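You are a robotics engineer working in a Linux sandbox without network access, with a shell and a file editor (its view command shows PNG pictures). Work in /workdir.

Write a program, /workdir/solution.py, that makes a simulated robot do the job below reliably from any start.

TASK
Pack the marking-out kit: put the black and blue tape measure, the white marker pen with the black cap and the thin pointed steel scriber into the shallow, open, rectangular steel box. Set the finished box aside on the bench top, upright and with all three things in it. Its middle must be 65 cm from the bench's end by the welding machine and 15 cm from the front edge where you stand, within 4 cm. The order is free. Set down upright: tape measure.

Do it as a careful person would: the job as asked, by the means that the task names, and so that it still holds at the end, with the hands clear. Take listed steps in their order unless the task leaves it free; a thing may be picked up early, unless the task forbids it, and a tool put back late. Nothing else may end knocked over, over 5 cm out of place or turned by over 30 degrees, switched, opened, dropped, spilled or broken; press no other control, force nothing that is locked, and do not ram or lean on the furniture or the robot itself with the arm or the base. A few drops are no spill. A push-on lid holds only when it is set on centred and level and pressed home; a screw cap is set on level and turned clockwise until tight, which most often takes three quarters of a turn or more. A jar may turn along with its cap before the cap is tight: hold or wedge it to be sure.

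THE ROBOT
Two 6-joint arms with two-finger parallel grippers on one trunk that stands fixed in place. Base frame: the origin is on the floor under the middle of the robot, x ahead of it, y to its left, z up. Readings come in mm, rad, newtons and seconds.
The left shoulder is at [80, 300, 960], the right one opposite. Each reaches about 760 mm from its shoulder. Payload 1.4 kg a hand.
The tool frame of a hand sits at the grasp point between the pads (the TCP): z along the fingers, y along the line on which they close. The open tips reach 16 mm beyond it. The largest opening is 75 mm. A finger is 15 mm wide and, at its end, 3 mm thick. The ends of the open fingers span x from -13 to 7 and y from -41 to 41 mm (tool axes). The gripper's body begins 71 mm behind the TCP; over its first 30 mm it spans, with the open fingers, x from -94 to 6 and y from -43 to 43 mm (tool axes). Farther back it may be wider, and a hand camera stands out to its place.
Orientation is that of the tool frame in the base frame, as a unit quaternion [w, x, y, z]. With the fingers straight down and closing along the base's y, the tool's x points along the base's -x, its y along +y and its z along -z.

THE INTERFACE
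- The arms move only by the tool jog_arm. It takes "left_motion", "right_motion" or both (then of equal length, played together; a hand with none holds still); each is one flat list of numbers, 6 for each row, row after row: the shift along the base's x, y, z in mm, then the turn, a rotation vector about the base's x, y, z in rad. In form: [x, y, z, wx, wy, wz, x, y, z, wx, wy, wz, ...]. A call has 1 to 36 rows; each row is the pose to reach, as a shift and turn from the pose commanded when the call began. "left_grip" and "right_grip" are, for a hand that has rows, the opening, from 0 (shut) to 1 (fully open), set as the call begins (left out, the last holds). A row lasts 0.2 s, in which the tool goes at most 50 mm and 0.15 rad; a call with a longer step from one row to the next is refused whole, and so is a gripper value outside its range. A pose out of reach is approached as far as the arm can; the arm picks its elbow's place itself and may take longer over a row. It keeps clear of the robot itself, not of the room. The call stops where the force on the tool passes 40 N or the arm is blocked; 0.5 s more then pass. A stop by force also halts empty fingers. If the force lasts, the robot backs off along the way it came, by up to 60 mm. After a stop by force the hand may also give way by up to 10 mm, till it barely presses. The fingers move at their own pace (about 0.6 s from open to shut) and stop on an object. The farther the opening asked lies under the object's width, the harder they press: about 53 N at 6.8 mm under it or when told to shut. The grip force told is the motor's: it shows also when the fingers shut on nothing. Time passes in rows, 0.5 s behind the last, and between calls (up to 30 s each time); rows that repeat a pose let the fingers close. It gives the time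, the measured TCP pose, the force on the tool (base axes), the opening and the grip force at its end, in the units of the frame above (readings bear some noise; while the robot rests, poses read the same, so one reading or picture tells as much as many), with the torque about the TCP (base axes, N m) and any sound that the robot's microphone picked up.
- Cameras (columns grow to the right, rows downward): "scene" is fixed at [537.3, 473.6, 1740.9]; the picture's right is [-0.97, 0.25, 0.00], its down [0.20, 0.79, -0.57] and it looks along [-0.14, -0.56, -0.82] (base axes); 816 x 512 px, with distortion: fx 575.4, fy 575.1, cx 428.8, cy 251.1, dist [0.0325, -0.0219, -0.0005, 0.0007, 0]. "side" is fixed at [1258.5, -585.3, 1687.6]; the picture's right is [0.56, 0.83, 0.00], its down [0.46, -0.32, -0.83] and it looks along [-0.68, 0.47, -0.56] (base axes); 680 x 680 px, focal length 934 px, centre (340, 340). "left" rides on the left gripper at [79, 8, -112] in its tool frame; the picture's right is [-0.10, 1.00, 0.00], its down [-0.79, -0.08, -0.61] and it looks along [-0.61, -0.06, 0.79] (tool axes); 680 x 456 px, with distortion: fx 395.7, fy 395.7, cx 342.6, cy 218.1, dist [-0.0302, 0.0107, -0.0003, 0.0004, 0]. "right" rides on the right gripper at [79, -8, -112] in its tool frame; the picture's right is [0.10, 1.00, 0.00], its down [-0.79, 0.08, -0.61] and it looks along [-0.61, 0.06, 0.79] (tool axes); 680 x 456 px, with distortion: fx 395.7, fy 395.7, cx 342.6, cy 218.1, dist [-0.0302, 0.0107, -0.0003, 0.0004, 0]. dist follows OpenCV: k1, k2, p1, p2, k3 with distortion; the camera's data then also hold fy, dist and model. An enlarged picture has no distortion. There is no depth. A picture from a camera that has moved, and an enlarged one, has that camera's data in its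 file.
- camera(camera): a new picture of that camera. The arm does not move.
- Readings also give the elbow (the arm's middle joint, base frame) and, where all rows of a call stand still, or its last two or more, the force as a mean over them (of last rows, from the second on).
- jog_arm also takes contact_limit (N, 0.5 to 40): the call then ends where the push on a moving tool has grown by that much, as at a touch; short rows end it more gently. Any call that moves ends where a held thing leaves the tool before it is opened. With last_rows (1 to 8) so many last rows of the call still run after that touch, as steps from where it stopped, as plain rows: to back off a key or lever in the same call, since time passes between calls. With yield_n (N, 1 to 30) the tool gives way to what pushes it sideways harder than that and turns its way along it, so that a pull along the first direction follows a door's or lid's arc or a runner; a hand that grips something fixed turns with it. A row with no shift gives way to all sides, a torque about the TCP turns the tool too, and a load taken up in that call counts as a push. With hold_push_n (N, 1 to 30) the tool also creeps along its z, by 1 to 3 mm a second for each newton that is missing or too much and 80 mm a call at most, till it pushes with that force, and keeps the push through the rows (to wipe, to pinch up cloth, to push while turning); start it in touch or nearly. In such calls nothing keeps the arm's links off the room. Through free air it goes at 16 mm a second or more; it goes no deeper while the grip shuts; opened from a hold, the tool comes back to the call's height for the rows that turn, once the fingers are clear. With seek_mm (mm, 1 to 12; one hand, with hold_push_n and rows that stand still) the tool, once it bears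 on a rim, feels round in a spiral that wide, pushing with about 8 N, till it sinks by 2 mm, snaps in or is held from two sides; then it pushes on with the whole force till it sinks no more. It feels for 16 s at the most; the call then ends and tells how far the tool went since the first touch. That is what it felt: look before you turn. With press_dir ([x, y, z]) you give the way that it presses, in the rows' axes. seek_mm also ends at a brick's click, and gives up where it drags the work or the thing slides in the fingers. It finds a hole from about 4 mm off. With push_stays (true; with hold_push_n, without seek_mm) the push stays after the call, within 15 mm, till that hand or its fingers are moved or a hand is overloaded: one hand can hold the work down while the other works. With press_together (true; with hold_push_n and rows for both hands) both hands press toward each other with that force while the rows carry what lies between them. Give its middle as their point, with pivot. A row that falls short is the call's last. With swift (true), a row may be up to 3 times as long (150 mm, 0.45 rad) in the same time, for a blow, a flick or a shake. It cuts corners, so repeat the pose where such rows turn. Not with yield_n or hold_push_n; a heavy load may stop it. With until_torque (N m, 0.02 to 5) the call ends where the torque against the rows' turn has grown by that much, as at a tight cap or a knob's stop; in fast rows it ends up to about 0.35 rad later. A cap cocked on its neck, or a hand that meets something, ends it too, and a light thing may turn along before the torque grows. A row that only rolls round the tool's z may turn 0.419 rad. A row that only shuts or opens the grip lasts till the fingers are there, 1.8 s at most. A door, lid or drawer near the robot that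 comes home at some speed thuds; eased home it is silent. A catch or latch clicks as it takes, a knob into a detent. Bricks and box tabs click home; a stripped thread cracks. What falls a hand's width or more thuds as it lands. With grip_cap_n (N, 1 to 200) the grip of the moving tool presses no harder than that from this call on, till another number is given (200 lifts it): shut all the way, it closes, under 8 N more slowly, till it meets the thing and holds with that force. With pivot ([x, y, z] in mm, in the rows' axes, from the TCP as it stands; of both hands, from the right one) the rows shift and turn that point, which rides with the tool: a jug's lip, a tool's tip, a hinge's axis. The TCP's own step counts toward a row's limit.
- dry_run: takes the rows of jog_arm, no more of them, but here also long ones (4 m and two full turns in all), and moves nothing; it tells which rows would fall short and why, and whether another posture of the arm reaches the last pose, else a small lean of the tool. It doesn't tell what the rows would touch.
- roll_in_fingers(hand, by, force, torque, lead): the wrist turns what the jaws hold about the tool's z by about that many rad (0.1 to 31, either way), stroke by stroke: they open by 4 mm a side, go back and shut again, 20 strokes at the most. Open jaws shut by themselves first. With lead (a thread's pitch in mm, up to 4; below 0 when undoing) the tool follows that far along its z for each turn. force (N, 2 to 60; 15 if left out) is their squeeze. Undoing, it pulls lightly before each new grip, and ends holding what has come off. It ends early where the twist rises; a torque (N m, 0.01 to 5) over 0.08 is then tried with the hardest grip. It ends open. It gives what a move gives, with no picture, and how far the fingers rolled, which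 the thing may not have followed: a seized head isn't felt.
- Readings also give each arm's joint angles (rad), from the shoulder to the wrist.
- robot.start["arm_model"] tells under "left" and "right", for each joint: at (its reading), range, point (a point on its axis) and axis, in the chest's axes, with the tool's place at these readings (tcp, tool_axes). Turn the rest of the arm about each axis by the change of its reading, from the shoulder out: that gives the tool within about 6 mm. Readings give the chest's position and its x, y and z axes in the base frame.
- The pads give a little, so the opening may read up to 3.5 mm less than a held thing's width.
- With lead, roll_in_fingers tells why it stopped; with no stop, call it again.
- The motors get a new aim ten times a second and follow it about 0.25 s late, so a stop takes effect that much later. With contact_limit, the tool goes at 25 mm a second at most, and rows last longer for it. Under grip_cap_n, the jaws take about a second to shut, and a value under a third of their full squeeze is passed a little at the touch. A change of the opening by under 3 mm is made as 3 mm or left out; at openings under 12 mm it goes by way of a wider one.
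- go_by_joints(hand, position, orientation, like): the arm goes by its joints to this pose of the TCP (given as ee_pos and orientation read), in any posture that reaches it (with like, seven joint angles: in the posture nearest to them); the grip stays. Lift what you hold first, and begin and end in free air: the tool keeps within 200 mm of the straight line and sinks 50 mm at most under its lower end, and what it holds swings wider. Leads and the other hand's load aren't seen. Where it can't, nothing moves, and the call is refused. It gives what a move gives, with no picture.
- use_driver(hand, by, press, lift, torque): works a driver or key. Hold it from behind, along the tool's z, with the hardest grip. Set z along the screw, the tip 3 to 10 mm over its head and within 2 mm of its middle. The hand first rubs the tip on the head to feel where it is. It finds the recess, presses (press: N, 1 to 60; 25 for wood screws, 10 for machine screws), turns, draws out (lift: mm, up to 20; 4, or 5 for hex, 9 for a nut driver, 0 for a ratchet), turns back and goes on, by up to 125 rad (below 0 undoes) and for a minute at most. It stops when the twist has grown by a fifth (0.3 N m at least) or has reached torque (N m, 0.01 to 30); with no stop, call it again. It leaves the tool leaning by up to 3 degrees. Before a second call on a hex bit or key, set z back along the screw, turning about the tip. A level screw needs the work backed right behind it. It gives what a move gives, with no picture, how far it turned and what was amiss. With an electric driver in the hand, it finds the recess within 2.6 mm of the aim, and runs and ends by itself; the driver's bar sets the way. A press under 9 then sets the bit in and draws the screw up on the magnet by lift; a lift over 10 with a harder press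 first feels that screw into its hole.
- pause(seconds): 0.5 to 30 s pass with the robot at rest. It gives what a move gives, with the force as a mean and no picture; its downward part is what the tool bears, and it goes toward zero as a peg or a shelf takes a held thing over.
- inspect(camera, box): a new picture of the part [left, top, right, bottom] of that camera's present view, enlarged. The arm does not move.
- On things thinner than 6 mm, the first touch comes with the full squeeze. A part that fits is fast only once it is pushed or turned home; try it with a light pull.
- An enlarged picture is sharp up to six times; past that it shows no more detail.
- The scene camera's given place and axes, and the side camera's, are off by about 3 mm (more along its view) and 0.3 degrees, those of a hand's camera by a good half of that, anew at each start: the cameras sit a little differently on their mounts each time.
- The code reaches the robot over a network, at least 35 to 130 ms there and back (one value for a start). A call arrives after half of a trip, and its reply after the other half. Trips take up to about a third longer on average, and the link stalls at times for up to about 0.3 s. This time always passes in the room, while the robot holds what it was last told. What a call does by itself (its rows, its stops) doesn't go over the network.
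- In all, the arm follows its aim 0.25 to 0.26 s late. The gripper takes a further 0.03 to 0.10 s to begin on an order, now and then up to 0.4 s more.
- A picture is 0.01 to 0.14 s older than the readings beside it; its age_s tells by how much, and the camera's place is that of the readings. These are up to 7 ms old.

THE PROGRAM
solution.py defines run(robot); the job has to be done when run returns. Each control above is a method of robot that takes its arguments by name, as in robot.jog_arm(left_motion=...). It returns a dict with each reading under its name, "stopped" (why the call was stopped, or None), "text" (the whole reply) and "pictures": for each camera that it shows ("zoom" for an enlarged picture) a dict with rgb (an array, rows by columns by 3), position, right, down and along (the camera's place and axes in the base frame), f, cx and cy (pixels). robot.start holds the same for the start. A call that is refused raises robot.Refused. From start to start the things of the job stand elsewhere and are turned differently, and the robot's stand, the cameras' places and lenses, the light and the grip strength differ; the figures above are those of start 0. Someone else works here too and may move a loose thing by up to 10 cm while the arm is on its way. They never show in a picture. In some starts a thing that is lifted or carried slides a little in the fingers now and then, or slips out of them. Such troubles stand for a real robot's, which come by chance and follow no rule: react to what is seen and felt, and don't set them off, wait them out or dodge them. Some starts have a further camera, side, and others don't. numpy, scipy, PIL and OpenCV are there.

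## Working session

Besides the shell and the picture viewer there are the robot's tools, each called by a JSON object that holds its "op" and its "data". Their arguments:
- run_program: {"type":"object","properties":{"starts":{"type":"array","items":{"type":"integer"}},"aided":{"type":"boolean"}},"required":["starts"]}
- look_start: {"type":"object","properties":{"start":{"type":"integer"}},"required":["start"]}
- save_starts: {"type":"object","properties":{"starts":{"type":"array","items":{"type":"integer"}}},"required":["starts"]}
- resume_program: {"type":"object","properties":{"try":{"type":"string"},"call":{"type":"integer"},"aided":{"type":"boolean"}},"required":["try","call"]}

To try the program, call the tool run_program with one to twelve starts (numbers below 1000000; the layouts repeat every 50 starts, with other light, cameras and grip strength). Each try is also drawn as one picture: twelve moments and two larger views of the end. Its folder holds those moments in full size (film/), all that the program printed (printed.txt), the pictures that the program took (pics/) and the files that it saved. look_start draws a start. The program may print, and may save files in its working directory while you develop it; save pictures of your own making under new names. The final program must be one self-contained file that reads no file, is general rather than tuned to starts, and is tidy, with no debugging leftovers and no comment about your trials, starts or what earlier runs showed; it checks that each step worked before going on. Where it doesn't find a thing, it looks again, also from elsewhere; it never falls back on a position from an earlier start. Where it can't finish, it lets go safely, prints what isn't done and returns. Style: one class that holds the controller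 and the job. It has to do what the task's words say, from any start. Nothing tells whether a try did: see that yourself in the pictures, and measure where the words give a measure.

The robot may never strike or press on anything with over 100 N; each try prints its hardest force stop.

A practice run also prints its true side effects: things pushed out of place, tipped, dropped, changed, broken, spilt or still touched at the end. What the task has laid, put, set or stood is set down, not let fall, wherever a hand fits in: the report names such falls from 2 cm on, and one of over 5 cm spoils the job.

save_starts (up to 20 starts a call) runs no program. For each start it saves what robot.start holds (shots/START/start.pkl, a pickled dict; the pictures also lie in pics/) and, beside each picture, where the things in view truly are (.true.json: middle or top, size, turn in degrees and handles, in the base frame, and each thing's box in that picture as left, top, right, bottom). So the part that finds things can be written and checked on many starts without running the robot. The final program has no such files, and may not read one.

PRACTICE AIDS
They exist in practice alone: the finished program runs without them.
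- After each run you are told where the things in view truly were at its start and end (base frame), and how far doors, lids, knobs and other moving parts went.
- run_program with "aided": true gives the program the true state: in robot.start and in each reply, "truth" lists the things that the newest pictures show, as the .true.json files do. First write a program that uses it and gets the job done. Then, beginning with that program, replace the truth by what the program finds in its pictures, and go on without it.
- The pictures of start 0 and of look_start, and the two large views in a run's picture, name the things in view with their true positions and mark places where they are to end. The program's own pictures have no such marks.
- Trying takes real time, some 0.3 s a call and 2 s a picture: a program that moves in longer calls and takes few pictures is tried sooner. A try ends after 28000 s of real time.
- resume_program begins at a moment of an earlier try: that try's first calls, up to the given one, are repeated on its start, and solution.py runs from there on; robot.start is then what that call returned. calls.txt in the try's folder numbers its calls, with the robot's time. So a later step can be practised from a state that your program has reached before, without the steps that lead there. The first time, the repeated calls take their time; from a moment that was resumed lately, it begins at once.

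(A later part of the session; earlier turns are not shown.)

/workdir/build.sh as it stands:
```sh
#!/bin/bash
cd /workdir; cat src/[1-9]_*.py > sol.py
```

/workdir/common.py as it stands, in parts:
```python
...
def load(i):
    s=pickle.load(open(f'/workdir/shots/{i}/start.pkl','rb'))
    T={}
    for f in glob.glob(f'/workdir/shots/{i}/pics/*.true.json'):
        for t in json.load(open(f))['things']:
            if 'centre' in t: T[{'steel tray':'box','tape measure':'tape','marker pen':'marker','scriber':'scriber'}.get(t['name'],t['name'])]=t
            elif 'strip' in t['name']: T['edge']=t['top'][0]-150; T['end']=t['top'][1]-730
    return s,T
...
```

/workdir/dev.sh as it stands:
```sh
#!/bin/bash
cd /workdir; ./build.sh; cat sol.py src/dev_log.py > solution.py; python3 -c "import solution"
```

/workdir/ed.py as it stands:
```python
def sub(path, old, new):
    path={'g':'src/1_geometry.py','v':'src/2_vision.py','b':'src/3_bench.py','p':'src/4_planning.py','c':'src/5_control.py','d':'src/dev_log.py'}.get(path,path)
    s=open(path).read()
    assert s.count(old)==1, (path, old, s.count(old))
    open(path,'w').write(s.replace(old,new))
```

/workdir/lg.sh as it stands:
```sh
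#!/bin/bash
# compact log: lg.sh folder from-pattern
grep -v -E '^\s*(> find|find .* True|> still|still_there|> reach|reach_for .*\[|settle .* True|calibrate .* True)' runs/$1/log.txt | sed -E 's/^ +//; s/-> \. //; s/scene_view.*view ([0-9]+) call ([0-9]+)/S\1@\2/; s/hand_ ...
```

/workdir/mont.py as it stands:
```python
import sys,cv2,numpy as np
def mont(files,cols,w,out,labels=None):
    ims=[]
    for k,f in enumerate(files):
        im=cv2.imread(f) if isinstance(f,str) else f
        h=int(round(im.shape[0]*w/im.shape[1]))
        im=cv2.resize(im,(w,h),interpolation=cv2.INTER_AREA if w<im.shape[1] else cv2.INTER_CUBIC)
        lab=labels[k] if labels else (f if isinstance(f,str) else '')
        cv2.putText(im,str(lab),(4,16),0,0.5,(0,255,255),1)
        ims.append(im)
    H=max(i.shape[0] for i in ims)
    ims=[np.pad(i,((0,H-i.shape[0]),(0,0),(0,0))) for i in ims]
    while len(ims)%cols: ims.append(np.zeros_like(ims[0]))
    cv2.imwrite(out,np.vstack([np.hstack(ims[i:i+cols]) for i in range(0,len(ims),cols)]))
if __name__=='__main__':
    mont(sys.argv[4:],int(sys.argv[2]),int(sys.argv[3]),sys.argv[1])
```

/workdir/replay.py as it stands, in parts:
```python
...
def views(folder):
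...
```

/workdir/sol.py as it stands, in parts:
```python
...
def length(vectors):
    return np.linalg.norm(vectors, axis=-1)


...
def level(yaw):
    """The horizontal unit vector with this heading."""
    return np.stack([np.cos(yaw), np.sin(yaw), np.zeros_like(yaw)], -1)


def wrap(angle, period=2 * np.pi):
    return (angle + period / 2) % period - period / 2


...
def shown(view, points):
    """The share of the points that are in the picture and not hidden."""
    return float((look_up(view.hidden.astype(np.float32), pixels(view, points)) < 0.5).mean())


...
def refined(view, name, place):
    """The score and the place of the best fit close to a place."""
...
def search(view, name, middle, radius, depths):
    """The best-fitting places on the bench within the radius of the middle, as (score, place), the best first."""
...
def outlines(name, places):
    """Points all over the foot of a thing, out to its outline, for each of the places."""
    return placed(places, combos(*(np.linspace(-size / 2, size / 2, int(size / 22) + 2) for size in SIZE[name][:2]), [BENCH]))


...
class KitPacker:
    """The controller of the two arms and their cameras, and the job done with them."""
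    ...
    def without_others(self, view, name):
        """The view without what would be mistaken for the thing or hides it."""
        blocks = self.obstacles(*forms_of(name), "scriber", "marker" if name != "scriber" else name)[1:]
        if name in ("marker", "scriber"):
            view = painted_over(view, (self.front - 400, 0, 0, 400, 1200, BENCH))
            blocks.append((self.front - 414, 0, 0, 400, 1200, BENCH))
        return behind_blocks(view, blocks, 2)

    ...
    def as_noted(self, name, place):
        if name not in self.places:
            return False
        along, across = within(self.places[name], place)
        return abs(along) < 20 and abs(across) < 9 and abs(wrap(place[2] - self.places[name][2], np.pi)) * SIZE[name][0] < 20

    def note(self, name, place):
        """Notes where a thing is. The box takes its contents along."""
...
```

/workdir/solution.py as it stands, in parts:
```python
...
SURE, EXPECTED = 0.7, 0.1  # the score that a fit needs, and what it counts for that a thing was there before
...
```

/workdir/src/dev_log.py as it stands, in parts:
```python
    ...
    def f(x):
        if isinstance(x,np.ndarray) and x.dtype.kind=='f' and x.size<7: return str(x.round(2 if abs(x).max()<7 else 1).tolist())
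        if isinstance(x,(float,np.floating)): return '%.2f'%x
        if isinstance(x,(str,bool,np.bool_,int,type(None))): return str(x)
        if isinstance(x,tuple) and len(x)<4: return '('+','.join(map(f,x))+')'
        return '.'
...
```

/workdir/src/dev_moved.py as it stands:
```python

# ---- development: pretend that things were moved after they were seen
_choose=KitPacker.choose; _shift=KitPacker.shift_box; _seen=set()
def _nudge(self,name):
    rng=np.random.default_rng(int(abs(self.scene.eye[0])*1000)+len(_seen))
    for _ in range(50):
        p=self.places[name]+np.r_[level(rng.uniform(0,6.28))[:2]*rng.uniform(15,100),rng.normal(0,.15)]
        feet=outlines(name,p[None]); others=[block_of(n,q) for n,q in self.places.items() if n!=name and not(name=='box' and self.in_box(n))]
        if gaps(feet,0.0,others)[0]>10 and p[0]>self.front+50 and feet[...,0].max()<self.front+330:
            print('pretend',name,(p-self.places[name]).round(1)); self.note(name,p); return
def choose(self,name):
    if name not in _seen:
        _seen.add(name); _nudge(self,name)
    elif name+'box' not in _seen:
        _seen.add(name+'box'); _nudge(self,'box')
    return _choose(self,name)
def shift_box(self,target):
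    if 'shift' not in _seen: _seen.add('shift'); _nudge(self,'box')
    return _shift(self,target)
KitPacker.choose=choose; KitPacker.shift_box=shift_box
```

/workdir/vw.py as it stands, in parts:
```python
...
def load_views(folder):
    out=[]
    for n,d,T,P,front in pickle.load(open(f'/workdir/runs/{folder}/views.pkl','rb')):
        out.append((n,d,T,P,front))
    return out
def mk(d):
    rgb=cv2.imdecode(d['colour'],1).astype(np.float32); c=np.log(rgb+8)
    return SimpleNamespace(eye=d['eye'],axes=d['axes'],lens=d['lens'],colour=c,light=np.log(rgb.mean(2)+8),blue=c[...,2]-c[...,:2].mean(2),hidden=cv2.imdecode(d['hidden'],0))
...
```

{"op": "run_program", "data": {"starts": [201,205,212,218,224,236,243,249], "aided": true}}

```text
start 201: the program ran to its end; ended at 497 s after 219 calls; force stops 0; side effects: none; picture: runs/024_start201/film.png
truly, at the start (base frame, mm): tape measure middle [523.0, -256.0, 933.0], turned 49.0 degrees; steel tray top [462.0, -35.0, 903.0], turned -89.0 degrees; scriber middle [424.0, 203.0, 905.0], turned 119.0 degrees; steel tray middle [462.0, -35.0, 915.0], turned -89.0 degrees; marker pen middle [623.0, 1.0, 909.0], turned -134.0 degrees; front strip on the welding bench top [500.0, -120.0, 900.0], turned -90.0 degrees
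truly, at the end (base frame, mm): tape measure middle [502.0, -292.0, 937.0], turned -1.0 degrees; steel tray top [507.0, -211.0, 903.0], turned -90.0 degrees; scriber middle [526.0, -182.0, 908.0], turned 107.0 degrees; steel tray middle [507.0, -211.0, 915.0], turned -90.0 degrees; marker pen middle [474.0, -184.0, 912.0], turned -84.0 degrees; front strip on the welding bench top [500.0, -120.0, 900.0], turned -90.0 degrees
pretend scriber [22.5 73.4  0.1]
pretend box [-16.  -70.3  -0. ]
pretend marker [-21.6 -64.7   0.1]
pretend box [-30.6  76.5  -0. ]
pretend tape [ 68.2 -27.1   0. ]
pretend box [43.3 20.  -0.1]
pretend box [-40.1 -55.8  -0.1]
The kit is packed and set aside.

start 205: the program ran to its end; ended at 521 s after 234 calls; force stops 0; side effects: none; picture: runs/024_start205/film.png
truly, at the start (base frame, mm): tape measure middle [513.0, -248.0, 933.0], turned 131.0 degrees; steel tray top [620.0, 47.0, 903.0], turned 60.0 degrees; scriber middle [494.0, 330.0, 905.0], turned -116.0 degrees; steel tray middle [620.0, 47.0, 915.0], turned 60.0 degrees; marker pen middle [660.0, 322.0, 909.0], turned -106.0 degrees; front strip on the welding bench top [600.0, -20.0, 900.0], turned -90.0 degrees
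truly, at the end (base frame, mm): tape measure middle [594.0, -154.0, 937.0], turned -147.0 degrees; steel tray top [606.0, -97.0, 903.0], turned 60.0 degrees; scriber middle [602.0, -106.0, 908.0], turned -158.0 degrees; steel tray middle [606.0, -97.0, 915.0], turned 60.0 degrees; marker pen middle [637.0, -61.0, 913.0], turned -157.0 degrees; front strip on the welding bench top [600.0, -20.0, 900.0], turned -90.0 degrees
pretend scriber [18.7 71.6  0.1]
pretend box [-27.5   0.3  -0.1]
pretend marker [-13.5 -34.1   0.2]
pretend box [-26.  -34.5  -0.1]
pretend tape [ 10.  -56.2  -0.1]
pretend box [ 23.6 -71.6   0. ]
pretend box [-93.7 -26.9   0. ]
The kit is packed and set aside.

start 212: the program ran to its end; ended at 606 s after 273 calls; force stops 0; side effects: none; picture: runs/024_start212/film.png
truly, at the start (base frame, mm): tape measure middle [558.0, -271.0, 933.0], turned -26.0 degrees; steel tray top [449.0, -74.0, 903.0], turned -72.0 degrees; scriber middle [375.0, 240.0, 905.0], turned 86.0 degrees; steel tray middle [449.0, -74.0, 915.0], turned -72.0 degrees; marker pen middle [636.0, 40.0, 909.0], turned -161.0 degrees; front strip on the welding bench top [500.0, -120.0, 900.0], turned -90.0 degrees
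truly, at the end (base frame, mm): tape measure middle [516.0, -266.0, 937.0], turned 18.0 degrees; steel tray top [502.0, -189.0, 903.0], turned -74.0 degrees; scriber middle [525.0, -155.0, 908.0], turned 114.0 degrees; steel tray middle [502.0, -189.0, 915.0], turned -74.0 degrees; marker pen middle [468.0, -158.0, 913.0], turned -74.0 degrees; front strip on the welding bench top [500.0, -120.0, 900.0], turned -90.0 degrees
pretend scriber [78.4 20.9 -0.1]
pretend box [ -1.1 -22.7  -0. ]
pretend marker [-56.4  46.3  -0.1]
pretend box [ 5.3 69.5 -0.1]
pretend tape [ 0.  18.6  0.1]
pretend box [38.1 10.6  0.1]
pretend box [-16.3 -23.9  -0.1]
The kit is packed and set aside.

start 218: the program ran to its end; ended at 517 s after 221 calls; force stops 0; side effects: none; picture: runs/024_start218/film.png
truly, at the start (base frame, mm): tape measure middle [437.0, -299.0, 933.0], turned -100.0 degrees; steel tray top [529.0, -87.0, 903.0], turned -180.0 degrees; scriber middle [459.0, 218.0, 905.0], turned -13.0 degrees; steel tray middle [529.0, -87.0, 915.0], turned -180.0 degrees; marker pen middle [631.0, 69.0, 909.0], turned 178.0 degrees; front strip on the welding bench top [500.0, -120.0, 900.0], turned -90.0 degrees
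truly, at the end (base frame, mm): tape measure middle [579.0, -222.0, 937.0], turned -119.0 degrees; steel tray top [509.0, -206.0, 903.0], turned 180.0 degrees; scriber middle [489.0, -199.0, 908.0], turned -1.0 degrees; steel tray middle [509.0, -206.0, 915.0], turned 180.0 degrees; marker pen middle [477.0, -241.0, 913.0], turned -178.0 degrees; front strip on the welding bench top [500.0, -120.0, 900.0], turned -90.0 degrees
pretend scriber [ 9.5 53.6 -0. ]
pretend box [-14.8  46.6  -0. ]
pretend marker [-12.  -21.9   0. ]
pretend box [ 14.1 -43.    0.1]
pretend tape [ 52.2 -59.4  -0. ]
pretend box [ 15.9 -68.2  -0. ]
pretend box [-21.9   8.1  -0.3]
The kit is packed and set aside.

start 224: the program ran to its end; ended at 548 s after 242 calls; force stops 0; side effects: none; picture: runs/024_start224/film.png
truly, at the start (base frame, mm): tape measure middle [395.0, -207.0, 933.0], turned -8.0 degrees; steel tray top [485.0, -8.0, 903.0], turned -14.0 degrees; scriber middle [433.0, 284.0, 905.0], turned 145.0 degrees; steel tray middle [485.0, -8.0, 915.0], turned -14.0 degrees; marker pen middle [622.0, 155.0, 909.0], turned -26.0 degrees; front strip on the welding bench top [500.0, -70.0, 900.0], turned -90.0 degrees
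truly, at the end (base frame, mm): tape measure middle [399.0, -134.0, 948.0], turned 75.0 degrees; steel tray top [486.0, -133.0, 903.0], turned -14.0 degrees; scriber middle [489.0, -103.0, 908.0], turned 149.0 degrees; steel tray middle [486.0, -133.0, 915.0], turned -14.0 degrees; marker pen middle [515.0, -173.0, 913.0], turned -23.0 degrees; front strip on the welding bench top [500.0, -70.0, 900.0], turned -90.0 degrees
pretend scriber [98.3 13.  -0.1]
pretend box [-20.1  10.6  -0.1]
pretend marker [-47.8  66.   -0.2]
pretend box [12.7 68.2 -0.2]
pretend tape [19.7 -6.8 -0. ]
pretend box [-27.5  68.3   0.2]
The kit is packed and set aside.

start 236: the program ran to its end; ended at 484 s after 207 calls; force stops 0; side effects: none; picture: runs/024_start236/film.png
truly, at the start (base frame, mm): tape measure middle [408.0, -249.0, 933.0], turned 8.0 degrees; steel tray top [449.0, -50.0, 903.0], turned -112.0 degrees; scriber middle [420.0, 232.0, 905.0], turned -43.0 degrees; steel tray middle [449.0, -50.0, 915.0], turned -112.0 degrees; marker pen middle [633.0, -8.0, 909.0], turned 41.0 degrees; front strip on the welding bench top [500.0, -120.0, 900.0], turned -90.0 degrees
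truly, at the end (base frame, mm): tape measure middle [483.0, -279.0, 937.0], turned -8.0 degrees; steel tray top [506.0, -199.0, 903.0], turned -112.0 degrees; scriber middle [490.0, -172.0, 908.0], turned 82.0 degrees; steel tray middle [506.0, -199.0, 915.0], turned -112.0 degrees; marker pen middle [528.0, -154.0, 913.0], turned 83.0 degrees; front strip on the welding bench top [500.0, -120.0, 900.0], turned -90.0 degrees
pretend scriber [ 61.7 -17.8  -0. ]
pretend box [-27.5  60.3   0.2]
pretend marker [-20.7  -9.3   0. ]
pretend tape [ 65.7 -27.9   0.1]
pretend box [45.   9.5 -0. ]
pretend box [-37.8  40.1   0.3]
The kit is packed and set aside.

start 243: the program ran to its end; ended at 505 s after 209 calls; force stops 0; side effects: tape measure tipped; picture: runs/024_start243/film.png
truly, at the start (base frame, mm): tape measure middle [563.0, -265.0, 933.0], turned 13.0 degrees; steel tray top [467.0, -47.0, 903.0], turned -79.0 degrees; scriber middle [495.0, 233.0, 905.0], turned -178.0 degrees; steel tray middle [467.0, -47.0, 915.0], turned -79.0 degrees; marker pen middle [630.0, 78.0, 909.0], turned 73.0 degrees; front strip on the welding bench top [500.0, -120.0, 900.0], turned -90.0 degrees
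truly, at the end (base frame, mm): tape measure middle [511.0, -296.0, 936.0], turned 62.0 degrees; steel tray top [509.0, -205.0, 903.0], turned -78.0 degrees; scriber middle [531.0, -170.0, 908.0], turned 118.0 degrees; steel tray middle [509.0, -205.0, 915.0], turned -78.0 degrees; marker pen middle [487.0, -191.0, 912.0], turned 111.0 degrees; front strip on the welding bench top [500.0, -120.0, 900.0], turned -90.0 degrees
pretend scriber [-66.1 -71.    0. ]
pretend box [ 54.5 -18.7   0.1]
pretend marker [ 7.4 14.2  0. ]
pretend tape [-83.3  33.9  -0.2]
pretend box [-30.7 -13.5  -0. ]
pretend box [ -6.4 -39.8  -0.3]
Not done: the tape measure isn't seen upright in the box.

start 249: the program ran to its end; ended at 534 s after 230 calls; force stops 0; side effects: none; picture: runs/024_start249/film.png
truly, at the start (base frame, mm): tape measure middle [490.0, -252.0, 933.0], turned 117.0 degrees; steel tray top [449.0, -8.0, 903.0], turned 79.0 degrees; scriber middle [501.0, 222.0, 905.0], turned -76.0 degrees; steel tray middle [449.0, -8.0, 915.0], turned 79.0 degrees; marker pen middle [606.0, 96.0, 909.0], turned -95.0 degrees; front strip on the welding bench top [500.0, -120.0, 900.0], turned -90.0 degrees
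truly, at the end (base frame, mm): tape measure middle [483.0, -281.0, 937.0], turned 172.0 degrees; steel tray top [507.0, -202.0, 903.0], turned 80.0 degrees; scriber middle [482.0, -166.0, 908.0], turned -115.0 degrees; steel tray middle [507.0, -202.0, 915.0], turned 80.0 degrees; marker pen middle [510.0, -179.0, 912.0], turned -114.0 degrees; front strip on the welding bench top [500.0, -120.0, 900.0], turned -90.0 degrees
pretend scriber [-15.4  72.2  -0.1]
pretend box [-30.7   1.    0.1]
pretend marker [43.7 17.7  0.1]
pretend box [ 38.8 -44.    0.1]
pretend tape [13.9 59.6 -0.1]
pretend box [-13.6 -31.1   0. ]
pretend box [54.7  7.   0.3]
The kit is packed and set aside.
```

```bash
cd /workdir && python3 sm.py '024*'; ./lg.sh 024_start224 'pack tape' 1300 | head -9; echo; ./lg.sh 024_start243 'pack tape' 1300 | head -16
```

```text
024 201   S[gone][noreach] S+0[gone][nodown]+5 M[gone][noreach] M-5[gone][nodown]+2 T[gone][noreach] T[gone][nodown]+14 B[gone][noreach] B [1, -12] cal 26/50 ['calls 219']
024 205   S[gone][noreach] S+0[gone][nodown]-1 M[gone][noreach] M-1[gone][nodown]-1 T[gone][noreach] T[gone][nodown]+6 B[gone][noreach] B [-8, -1] cal 30/44 ['calls 234']
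024 212   S[gone][noreach] S+0[gone][nodown]-1 M[gone][noreach] M-0[gone][nodown]+5(7) T[gone][noreach] T[gone][nodown]+2 B[gone][noreach] B B [-2, 9] cal 37/49 ['calls 273']
024 218   S[gone][noreach] S-2[gone][nodown]+4 M[gone][noreach] M-2[gone][nodown]+4 T[gone][noreach] T[gone][nodown]-1 B[gone][noreach] B [-4, -9] cal 25/52 ['calls 221']
024 224   S[gone][noreach] S-1[gone][nodown]-0 M[gone][noreach] M-2[gone][nodown]-2 T+22 B[gone][noreach] B B [-17, 15] cal 35/41 ['calls 242']
024 236   S[gone][noreach] S+1[gone][nodown]+3 M-4-2 T[gone][noreach] T[gone][nodown]+1 B[gone][noreach] B [2, -3] cal 31/37 ['calls 207']
024 243   S[gone][noreach] S-2[gone][nodown]-0(8) M+0+2 T[gone][noreach] T+28 B[gone][noreach] B B [-6, -12] cal 27/41 ['calls 209']
024 249   S[gone][noreach] S[gone][noreach] S-2+1 M[gone][noreach] M-2[gone][nodown]+0 T[gone][noreach] T[gone][nodown]+3 B[gone][noreach] B [-4, -11] cal 40/40 ['calls 230']
> pack tape call 148|S69@150|c box r130 0.89 0.55 0.42 [499.7, -1.2, 2.9] err [14.0, 6.0, 0.0] z915|S70@151|c tape r130 0.84 0.83 0.70 rival 0.49 [416.7, -205.5, 3.2] err [22.0, 2.0, 10.0] z933
plan tape 903.00 [436.4, -212.2, 3.1] cost 0.1 right pick 0.1 tilt 20 ahead 0 open 75 put [420.2, 10.5, 4.5]
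> carry tape . call 151|Hr71@153|Hr72@155|refined tape 0.21 [4.1, -2.8, 7.3]|S73@156|refined tape 0.71 [-13.0, 6.8, 0.0]|grip right 75.00 -> True F [1.7, 0.8, 2.3] open 75.0 call 157|grip right 0.00 -> True F [-2.0, -0.4, -0.5] open 33.9 call 162|calibrate right -> False [1.0, -0.9, -0.5, -3.5, 1.0, -2.2] scene [15.1, 1.0, 3.1, 0.4, -0.3, 0.3]|calibrate right -> False [1.0, -0.9, -0.5, -3.5, 1.0, -2.2] scene [15.1, 1.0, 3.1, 0.4, -0.3, 0.3]|Hr74@166|refined box 0.61 [-4.98, -2.49, 4.21]|touch [-5.5, 2.8, 22.5] F [5.9, 5.3, 3.6]|set_down -> True |grip right 43.00 -> True F [3.5, 2.6, 1.7] open 43.2 call 171|carry tape -> None |S75@174|c box r130 0.93 0.82 0.52 [497.8, -1.0, 2.9] err [12.0, 6.0, 1.0] z915|Hl76@176|c tape r70 0.89 0.72 0.57 rival 0.46 [414.4, -5.3, 1.3] err [16.0, 4.0, -0.0] z948|pack tape -> True 
> set_aside call 176|S77@178|c box r130 0.99 0.57 0.47 [498.2, -0.8, 2.9] err [12.0, 6.0, 0.0] z915
> shift_box [503.5, -128.8] call 178|Hl78@180|Hl79@182|refined box 0.19 [-5.09, 1.5, 1.4]|S80@183|refined box 0.24 [7.1, 1.0, -4.4]|reach_for left box 32.00 -> None |shift_box [503.5, -128.8] -> True |S81@185|c box r130 0.77 0.71 0.53 [527.9, -7.9, 2.9] err [42.0, -1.0, 0.0] z915
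> shift_box [503.4, -128.7] call 185|Hl82@187|Hl83@189|refined box 0.25 [12.2, -5.7, 0.4]|S84@190|refined box 0.68 [-0.28, -1.17, 0.0]|grip left 32.00 -> True F [1.2, -0.7, -1.4] open 31.7 call 191|grip left 0.00 -> True F [0.1, -1.0, 0.5] open 2.9 call 197|grip left 32.00 -> True F [2.2, -2.4, 0.1] open 31.8 call 205|shift_box [503.4, -128.7] -> True |S85@208|c box r130 0.83 0.66 0.59 [475.8, -118.6, 2.9] err [14.0, 7.0, 0.0] z915
> shift_box [503.3, -128.6] call 208|Hr86@210|Hr87@212|refined box 0.65 [4.36, -2.97, 0.2]|grip right 32.00 -> True F [-1.8, -1.5, 0.0] open 32.3 call 213|grip right 0.00 -> True F [-1.4, 0.1, 1.4] open 2.9 call 220|grip right 32.00 -> True F [-4.7, -0.6, -1.4] open 31.8 call 224|shift_box [503.3, -128.6] -> True |S88@228|c box r130 0.84 0.82 0.62 [507.8, -128.1, 2.9] err [22.0, 5.0, -1.0] z915|set_aside -> True 
> pack scriber call 228|S89@229|c box r130 0.99 0.89 0.54 [500.8, -126.4, 2.9] err [15.0, 7.0, -0.0] z915|Hr90@231|c scriber r70 0.54 0.43 0.42 [499.6, -106.7, 2.6] err [11.0, -4.0, 0.0] z908|S91@233|c scriber r130 0.79 0.71 0.59 [501.0, -97.4, 2.6] err [12.0, 6.0, 0.0] z908|pack scriber -> True 
> pack marker call 233|S92@234|c box r130 1.00 0.80 0.57 [500.8, -126.2, 2.9] err [15.0, 7.0, -1.0] z915|Hr93@236|c marker r70 1.03 0.63 0.62 [528.9, -166.5, 5.9] err [14.0, 6.0, 1.0] z913|pack marker -> True 

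> pack tape call 123|S56@125|c box r130 1.03 0.43 0.37 [461.1, -50.5, 1.8] err [-6.0, -4.0, 0.0] z915|S57@126|c tape r130 1.02 0.87 0.61 rival 0.58 [556.0, -270.9, 0.3] err [-7.0, -6.0, 3.0] z933
plan tape 903.00 [472.7, -236.9, 0.1] cost 2.2 right pick 0.0 tilt 10 ahead 0 open 75 put [469.1, -130.5, 6.7]
> carry tape . call 126|Hr58@128|Hr59@130|refined tape 0.08 [9.4, -4.2, -0.0]|S60@131|refined tape 0.07 [0.2, -1.3, -10.2]|reach_for right tape 75.00 -> None |carry tape -> None |S61@133|c box r130 1.03 0.74 0.45 [460.5, -50.6, 1.8] err [-7.0, -4.0, 0.0] z915|S62@134|c tape r130 0.92 0.74 0.57 rival 0.55 [553.5, -272.0, 0.3] err [-10.0, -7.0, 3.0] z933
plan tape 903.00 [553.5, -272.0, 0.3] cost 2.3 right pick 0.1 tilt 20 ahead 0 open 75 put [434.2, -144.3, 6.7]
> carry tape . call 134|Hr63@136|Hr64@138|refined tape 0.80 [6.2, 0.5, -3.9]|grip right 75.00 -> True F [-0.1, 0.2, 0.7] open 75.0 call 139|grip right 0.00 -> True F [0.7, -0.7, 0.3] open 31.9 call 148|Hr65@152|refined box 0.64 [-7.2, 1.9, 2.4]|touch [-3.4, -1.1, 28.5] F [2.6, 1.8, 4.8]|set_down -> True |grip right 43.00 -> True F [2.2, 0.9, 3.1] open 42.8 call 157|carry tape -> None |S66@160|c box r130 0.94 0.94 0.47 [459.1, -51.1, 1.8] err [-7.0, -4.0, -0.0] z915|Hr67@162|c tape r70 0.82 0.62 0.56 rival 0.52 [449.8, -139.7, 0.4] err [-5.0, -5.0, 1.0] z949|pack tape -> True 
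> set_aside call 162|S68@164|c box r130 1.03 0.75 0.45 [459.8, -51.6, 1.8] err [-6.0, -5.0, -0.0] z915
> shift_box [502.1, -214.6] call 164|Hr69@166|calibrate right -> False [-0.3, 1.2, -0.8, 3.6, -1.7, -0.6] scene [-1.8, -7.2, 5.6, -0.4, 0.5, -0.2]|calibrate right -> False [-0.3, 1.2, -0.8, 3.6, -1.7, -0.6] scene [-1.8, -7.2, 5.6, -0.4, 0.5, -0.2]|Hr70@168|refined box 0.42 [-4.2, 9.3, 6.0]|S71@169|refined box 0.25 [-2.56, 6.61, 6.42]|reach_for right box 32.00 -> None |shift_box [502.1, -214.6] -> True |S72@171|c box r130 0.93 0.44 0.41 [459.3, -51.6, 1.8] err [-7.0, -5.0, -0.0] z915
> shift_box [502.0, -214.6] call 171|Hr73@173|Hr74@175|refined box 0.88 [-1.47, -0.28, 0.4]|grip right 32.00 -> True F [-2.2, -0.8, -0.7] open 32.3 call 176|grip right 0.00 -> True F [-2.1, -2.6, -0.2] open 2.7 call 189|grip right 32.00 -> True F [3.0, 0.5, -0.6] open 31.7 call 193|shift_box [502.0, -214.6] -> True |S75@196|c box r130 0.95 0.54 0.43 [501.9, -212.5, 1.8] err [-7.0, -7.0, 0.0] z915|set_aside -> True 
> pack scriber call 196|S76@197|c box r130 0.99 0.71 0.44 [502.8, -212.3, 1.8] err [-6.0, -7.0, -0.0] z915|Hr77@199|c scriber r70 0.85 0.58 0.39 [522.8, -180.6, 2.0] err [-8.0, -11.0, -1.0] z908|pack scriber -> True 
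> pack marker call 199|S78@201|c box r130 0.97 0.64 0.42 [501.9, -212.5, 1.8] err [-7.0, -7.0, -0.0] z915|Hr79@203|c marker r70 1.06 0.85 0.74 [475.9, -196.1, 1.9] err [-11.0, -5.0, -0.0] z912|pack marker -> True 
> pack tape call 203|S80@205|c box r130 0.99 0.66 0.43 [502.8, -212.3, 1.8] err [-6.0, -7.0, -0.0] z915|Hr81@207|c tape r70 0.77f 0.75f 0.68f rival 0.66 [503.7, -301.1, 5.7] err [-7.0, -5.0, 83.0] z936
plan tape 900.00 [503.7, -301.1, 5.7] -> None 
plan fallen tape 900.00 [503.7, -301.1, 5.7] -> None 
> shift_box [422.8, -92.3] call 207|shift_box [422.8, -92.3] -> False |pack tape -> False 
> set_aside call 207|S82@209|c box r130 1.00 0.66 0.42 [500.8, -211.1, 1.8] err [-8.0, -6.0, 0.0] z915|set_aside -> True 
END {'scriber': True, 'marker': True, 'tape': False, 'box': np.True_} calls 209|
```

```bash
cd /workdir && cat > st.py <<'EOF'
import sol,re,glob,os
from vw import *
from multiprocessing import Pool
cv2.setNumThreads(1)
def collect(f):
    V=load_views(f); L=open(f'runs/{f}/log.txt').read().split('\n'); out=[]; k=None; ctx=None
    for l in L:
        m=re.search(r'> (carry|shift_box) (\w*)',l)
        if m: ctx=m[2] if m[1]=='carry' else 'shift'
        m=re.search(r'_view .*view (\d+) call',l)
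        if m: k=int(m[1])
        m=re.search(r'refined (\w+)',l)
        if m and m[1] in V[k][3] and m[1] in V[k][2]:
            P,T=V[k][3],V[k][2]
            if length(P[m[1]][:2]-T[m[1]][:2])<20 and abs(wrap(P[m[1]][2]-T[m[1]][2],np.pi))<.3: out.append((m[1],ctx,f,k,V[k]))
    return out
if not os.path.exists('st.pkl'):
    pickle.dump(sum([collect(p.split('/')[1]) for p in sorted(glob.glob('runs/019*/views.pkl')+glob.glob('runs/02[0-3]*/views.pkl'))],[]),open('st.pkl','wb'))
S=pickle.load(open('st.pkl','rb'))
def one(i):
    name,ctx,f,k,(kind,d,T,P,front)=S[i]; v0=mk(d); rng=np.random.default_rng(i); out=[]
    for t in range(7):
        j=KitPacker.__new__(KitPacker); j.places=dict(P); j.front=front
        dv=np.r_[level(rng.uniform(0,6.28))[:2]*rng.uniform(20,100),rng.normal(0,.1)]*(t>0)
        j.note(name,P[name]+dv); p=j.places[name]; v=j.without_others(v0,name)
        s,q=sol.refined(v,name,p); out.append((s*j.as_noted(name,q),shown(v0,outlines(name,p[None])),length(q[:2]-P[name][:2])))
    return name,ctx,kind[0],f[9:]+':%d'%k,np.array(out)
if __name__=='__main__':
    if len(sys.argv)>1: exec(open(sys.argv[1]).read(),sol.__dict__)
    with Pool(2) as p: R=p.map(one,range(len(S)))
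    pickle.dump(R,open('st_out.pkl','wb'))
    for key in sorted({r[:3] for r in R}):
        a=np.array([r[4] for r in R if r[:3]==key]); t=a[:,0,0]; m=a[:,1:,0][a[:,1:,2]>15]
        print(key,len(a),'true>',[round(float((t>x).mean()),2) for x in(.6,.65,.7,.75,.8)],'moved>',[round(float((m>x).mean()),3) for x in(.6,.65,.7,.75,.8)],'shown',np.percentile(a[:,0,1],[10,50,90]).round(2))
EOF
./build.sh; time python3 st.py
```

```text
('box', 'marker', 'h') 54 true> [0.41, 0.19, 0.07, 0.04, 0.02] moved> [0.006, 0.003, 0.0, 0.0, 0.0] shown [0.29 0.44 0.54]
('box', 'marker', 's') 32 true> [0.91, 0.91, 0.84, 0.81, 0.81] moved> [0.0, 0.0, 0.0, 0.0, 0.0] shown [0.13 0.8  0.91]
('box', 'scriber', 'h') 54 true> [0.5, 0.33, 0.22, 0.13, 0.07] moved> [0.006, 0.003, 0.0, 0.0, 0.0] shown [0.32 0.47 0.53]
('box', 'scriber', 's') 22 true> [0.73, 0.73, 0.68, 0.68, 0.68] moved> [0.008, 0.008, 0.0, 0.0, 0.0] shown [0.25 0.72 0.93]
('box', 'shift', 'h') 54 true> [0.81, 0.76, 0.72, 0.5, 0.37] moved> [0.01, 0.003, 0.0, 0.0, 0.0] shown [0.48 0.58 0.67]
('box', 'shift', 's') 7 true> [0.71, 0.71, 0.71, 0.71, 0.71] moved> [0.0, 0.0, 0.0, 0.0, 0.0] shown [0.1  0.89 0.94]
('box', 'tape', 'h') 53 true> [0.74, 0.7, 0.68, 0.57, 0.47] moved> [0.01, 0.01, 0.003, 0.0, 0.0] shown [0.06 0.31 0.45]
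('box', 'tape', 's') 13 true> [1.0, 0.92, 0.92, 0.85, 0.85] moved> [0.028, 0.028, 0.028, 0.014, 0.0] shown [0.52 0.97 1.  ]
('marker', 'marker', 'h') 55 true> [0.89, 0.84, 0.78, 0.73, 0.58] moved> [0.0, 0.0, 0.0, 0.0, 0.0] shown [0.8  0.94 1.  ]
('marker', 'marker', 's') 6 true> [0.83, 0.83, 0.67, 0.67, 0.67] moved> [0.0, 0.0, 0.0, 0.0, 0.0] shown [0.69 0.84 1.  ]
('scriber', 'scriber', 'h') 57 true> [0.75, 0.7, 0.67, 0.61, 0.49] moved> [0.026, 0.013, 0.013, 0.01, 0.007] shown [0.75 0.88 0.88]
('scriber', 'scriber', 's') 17 true> [0.65, 0.65, 0.59, 0.53, 0.53] moved> [0.022, 0.011, 0.011, 0.0, 0.0] shown [0.19 0.75 0.96]
('tape', 'tape', 'h') 56 true> [0.98, 0.98, 0.95, 0.84, 0.68] moved> [0.031, 0.012, 0.009, 0.003, 0.003] shown [0.6  0.77 0.8 ]
('tape', 'tape', 's') 2 true> [1.0, 1.0, 1.0, 0.5, 0.5] moved> [0.0, 0.0, 0.0, 0.0, 0.0] shown [1. 1. 1.]
real	0m51.628s
user	1m30.102s
sys	0m2.117s
```

```bash
cd /workdir && python3 vw.py 3 520 024_start224:74,76,81 024_start243:65,67,81
```

```text
(no output)
```

View /workdir/v/a.png

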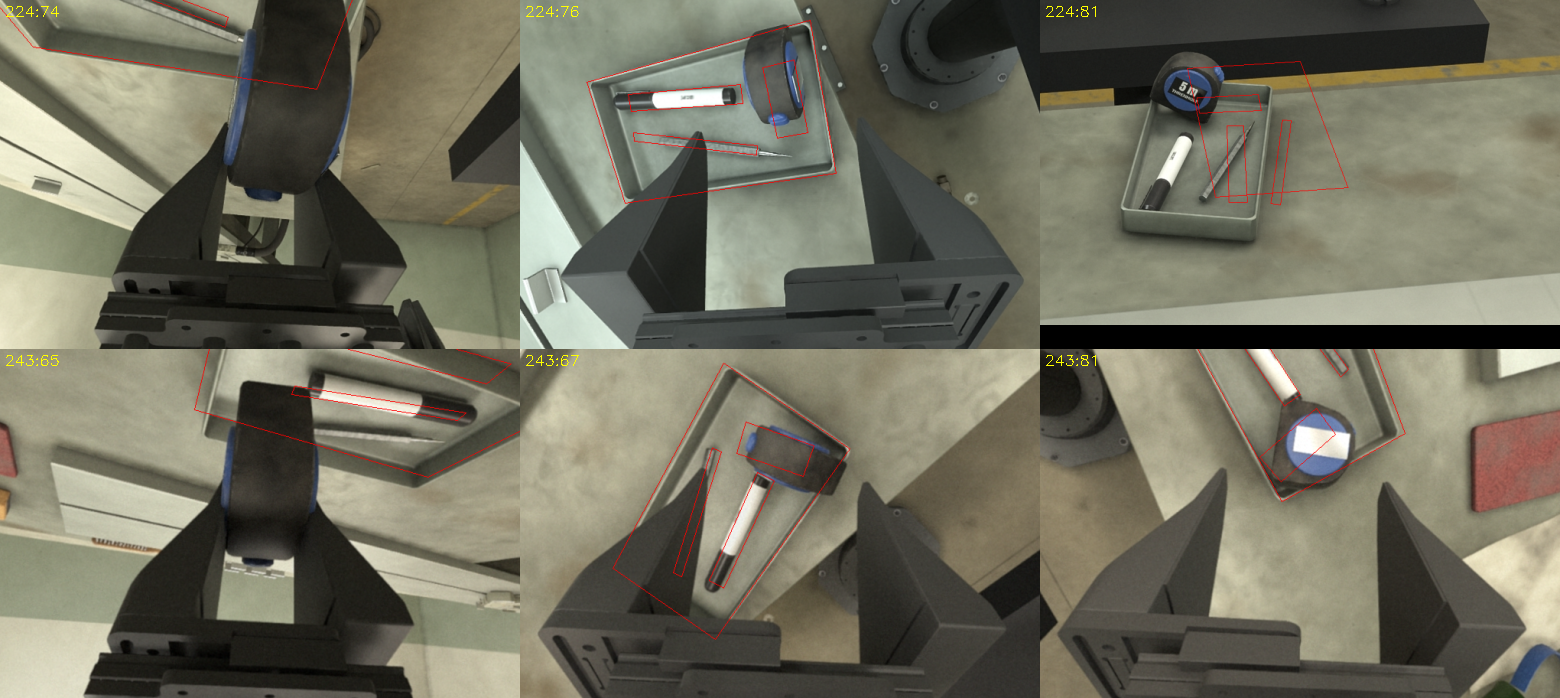

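```bash
cd /workdir && python3 - <<'EOF'
import re,glob,numpy as np
R=[]
for p in sorted(glob.glob('runs/01[6-9]*/log.txt')+glob.glob('runs/02*/log.txt')):
    L=open(p).read().split('\n'); ctx=None; last=None; pick=None
    for l in L:
        l=l.strip()
        if m:=re.match(r'> carry (\w+)',l): ctx=m[1]; pick=None
        if m:=re.match(r'plan tape .* tilt (-?\d+)',l): tilt=int(m[1])
        if m:=re.match(r'settle .*miss (\[.*?\])',l): last=eval(m[1])
        if ctx=='tape' and re.match(r'grip \w+ 0.00',l): pick=last; op=float(re.search(r'open ([\d.]+)',l)[1])
        if ctx=='tape' and pick and (m:=re.match(r'touch (\[.*?\])',l)): R.append((eval(m[1])[2],pick[2],tilt,op,p[5:8]+p[14:17])); pick=None
a=np.array([r[:4] for r in R]); ok=a[:,0]<20; print(np.corrcoef(a[ok].T).round(2)[0], a[ok,0].std(), (a[ok,0]-a[ok,1]).std())
print([r for r in sorted(R) if r[0]>7])
EOF
```

```text
[ 1.    0.16 -0.01 -0.02] 3.817126682612343 3.79146820807448
[(7.6, -0.78, 41, 31.8, '017155'), (7.7, 1.37, 20, 31.7, '022246'), (7.9, 0.34, 46, 31.8, '019183'), (8.8, 0.88, 41, 31.8, '018183'), (9.3, 2.83, -29, 31.6, '018175'), (10.1, -1.59, 41, 31.5, '016110'), (12.8, -1.12, 50, 31.7, '017156'), (13.7, -2.29, 20, 31.9, '024201'), (15.4, -0.22, 28, 31.9, '019210'), (15.7, 0.84, 0, 31.8, '020219'), (22.5, 1.42, 20, 33.9, '024224'), (28.5, 1.34, 20, 31.9, '024243'), (30.7, -0.76, 41, 32.2, '016104'), (36.5, 1.69, 35, 31.9, '0177/l')]
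```

```bash
cd /workdir && python3 - <<'EOF'
from ed import sub
sub('c','''        place = self.places[name]
        for look in (lambda''','''        place, needed = self.places[name], SURE + 0.1 * (name == "box")  # from close by, a wall's foot may pass for its rim
        for look in (lambda''')
sub('c','''            if score + EXPECTED > SURE and self.as_noted(name, seen):''','''            if score > needed and self.as_noted(name, seen):''')
EOF
sed -i 's/rng.uniform(15,100)/rng.choice([rng.uniform(15,35),rng.uniform(15,100)])/' src/dev_moved.py; ./dev.sh; cat src/dev_moved.py >> solution.py; python3 -c "import solution"
```

```text
(no output)
```

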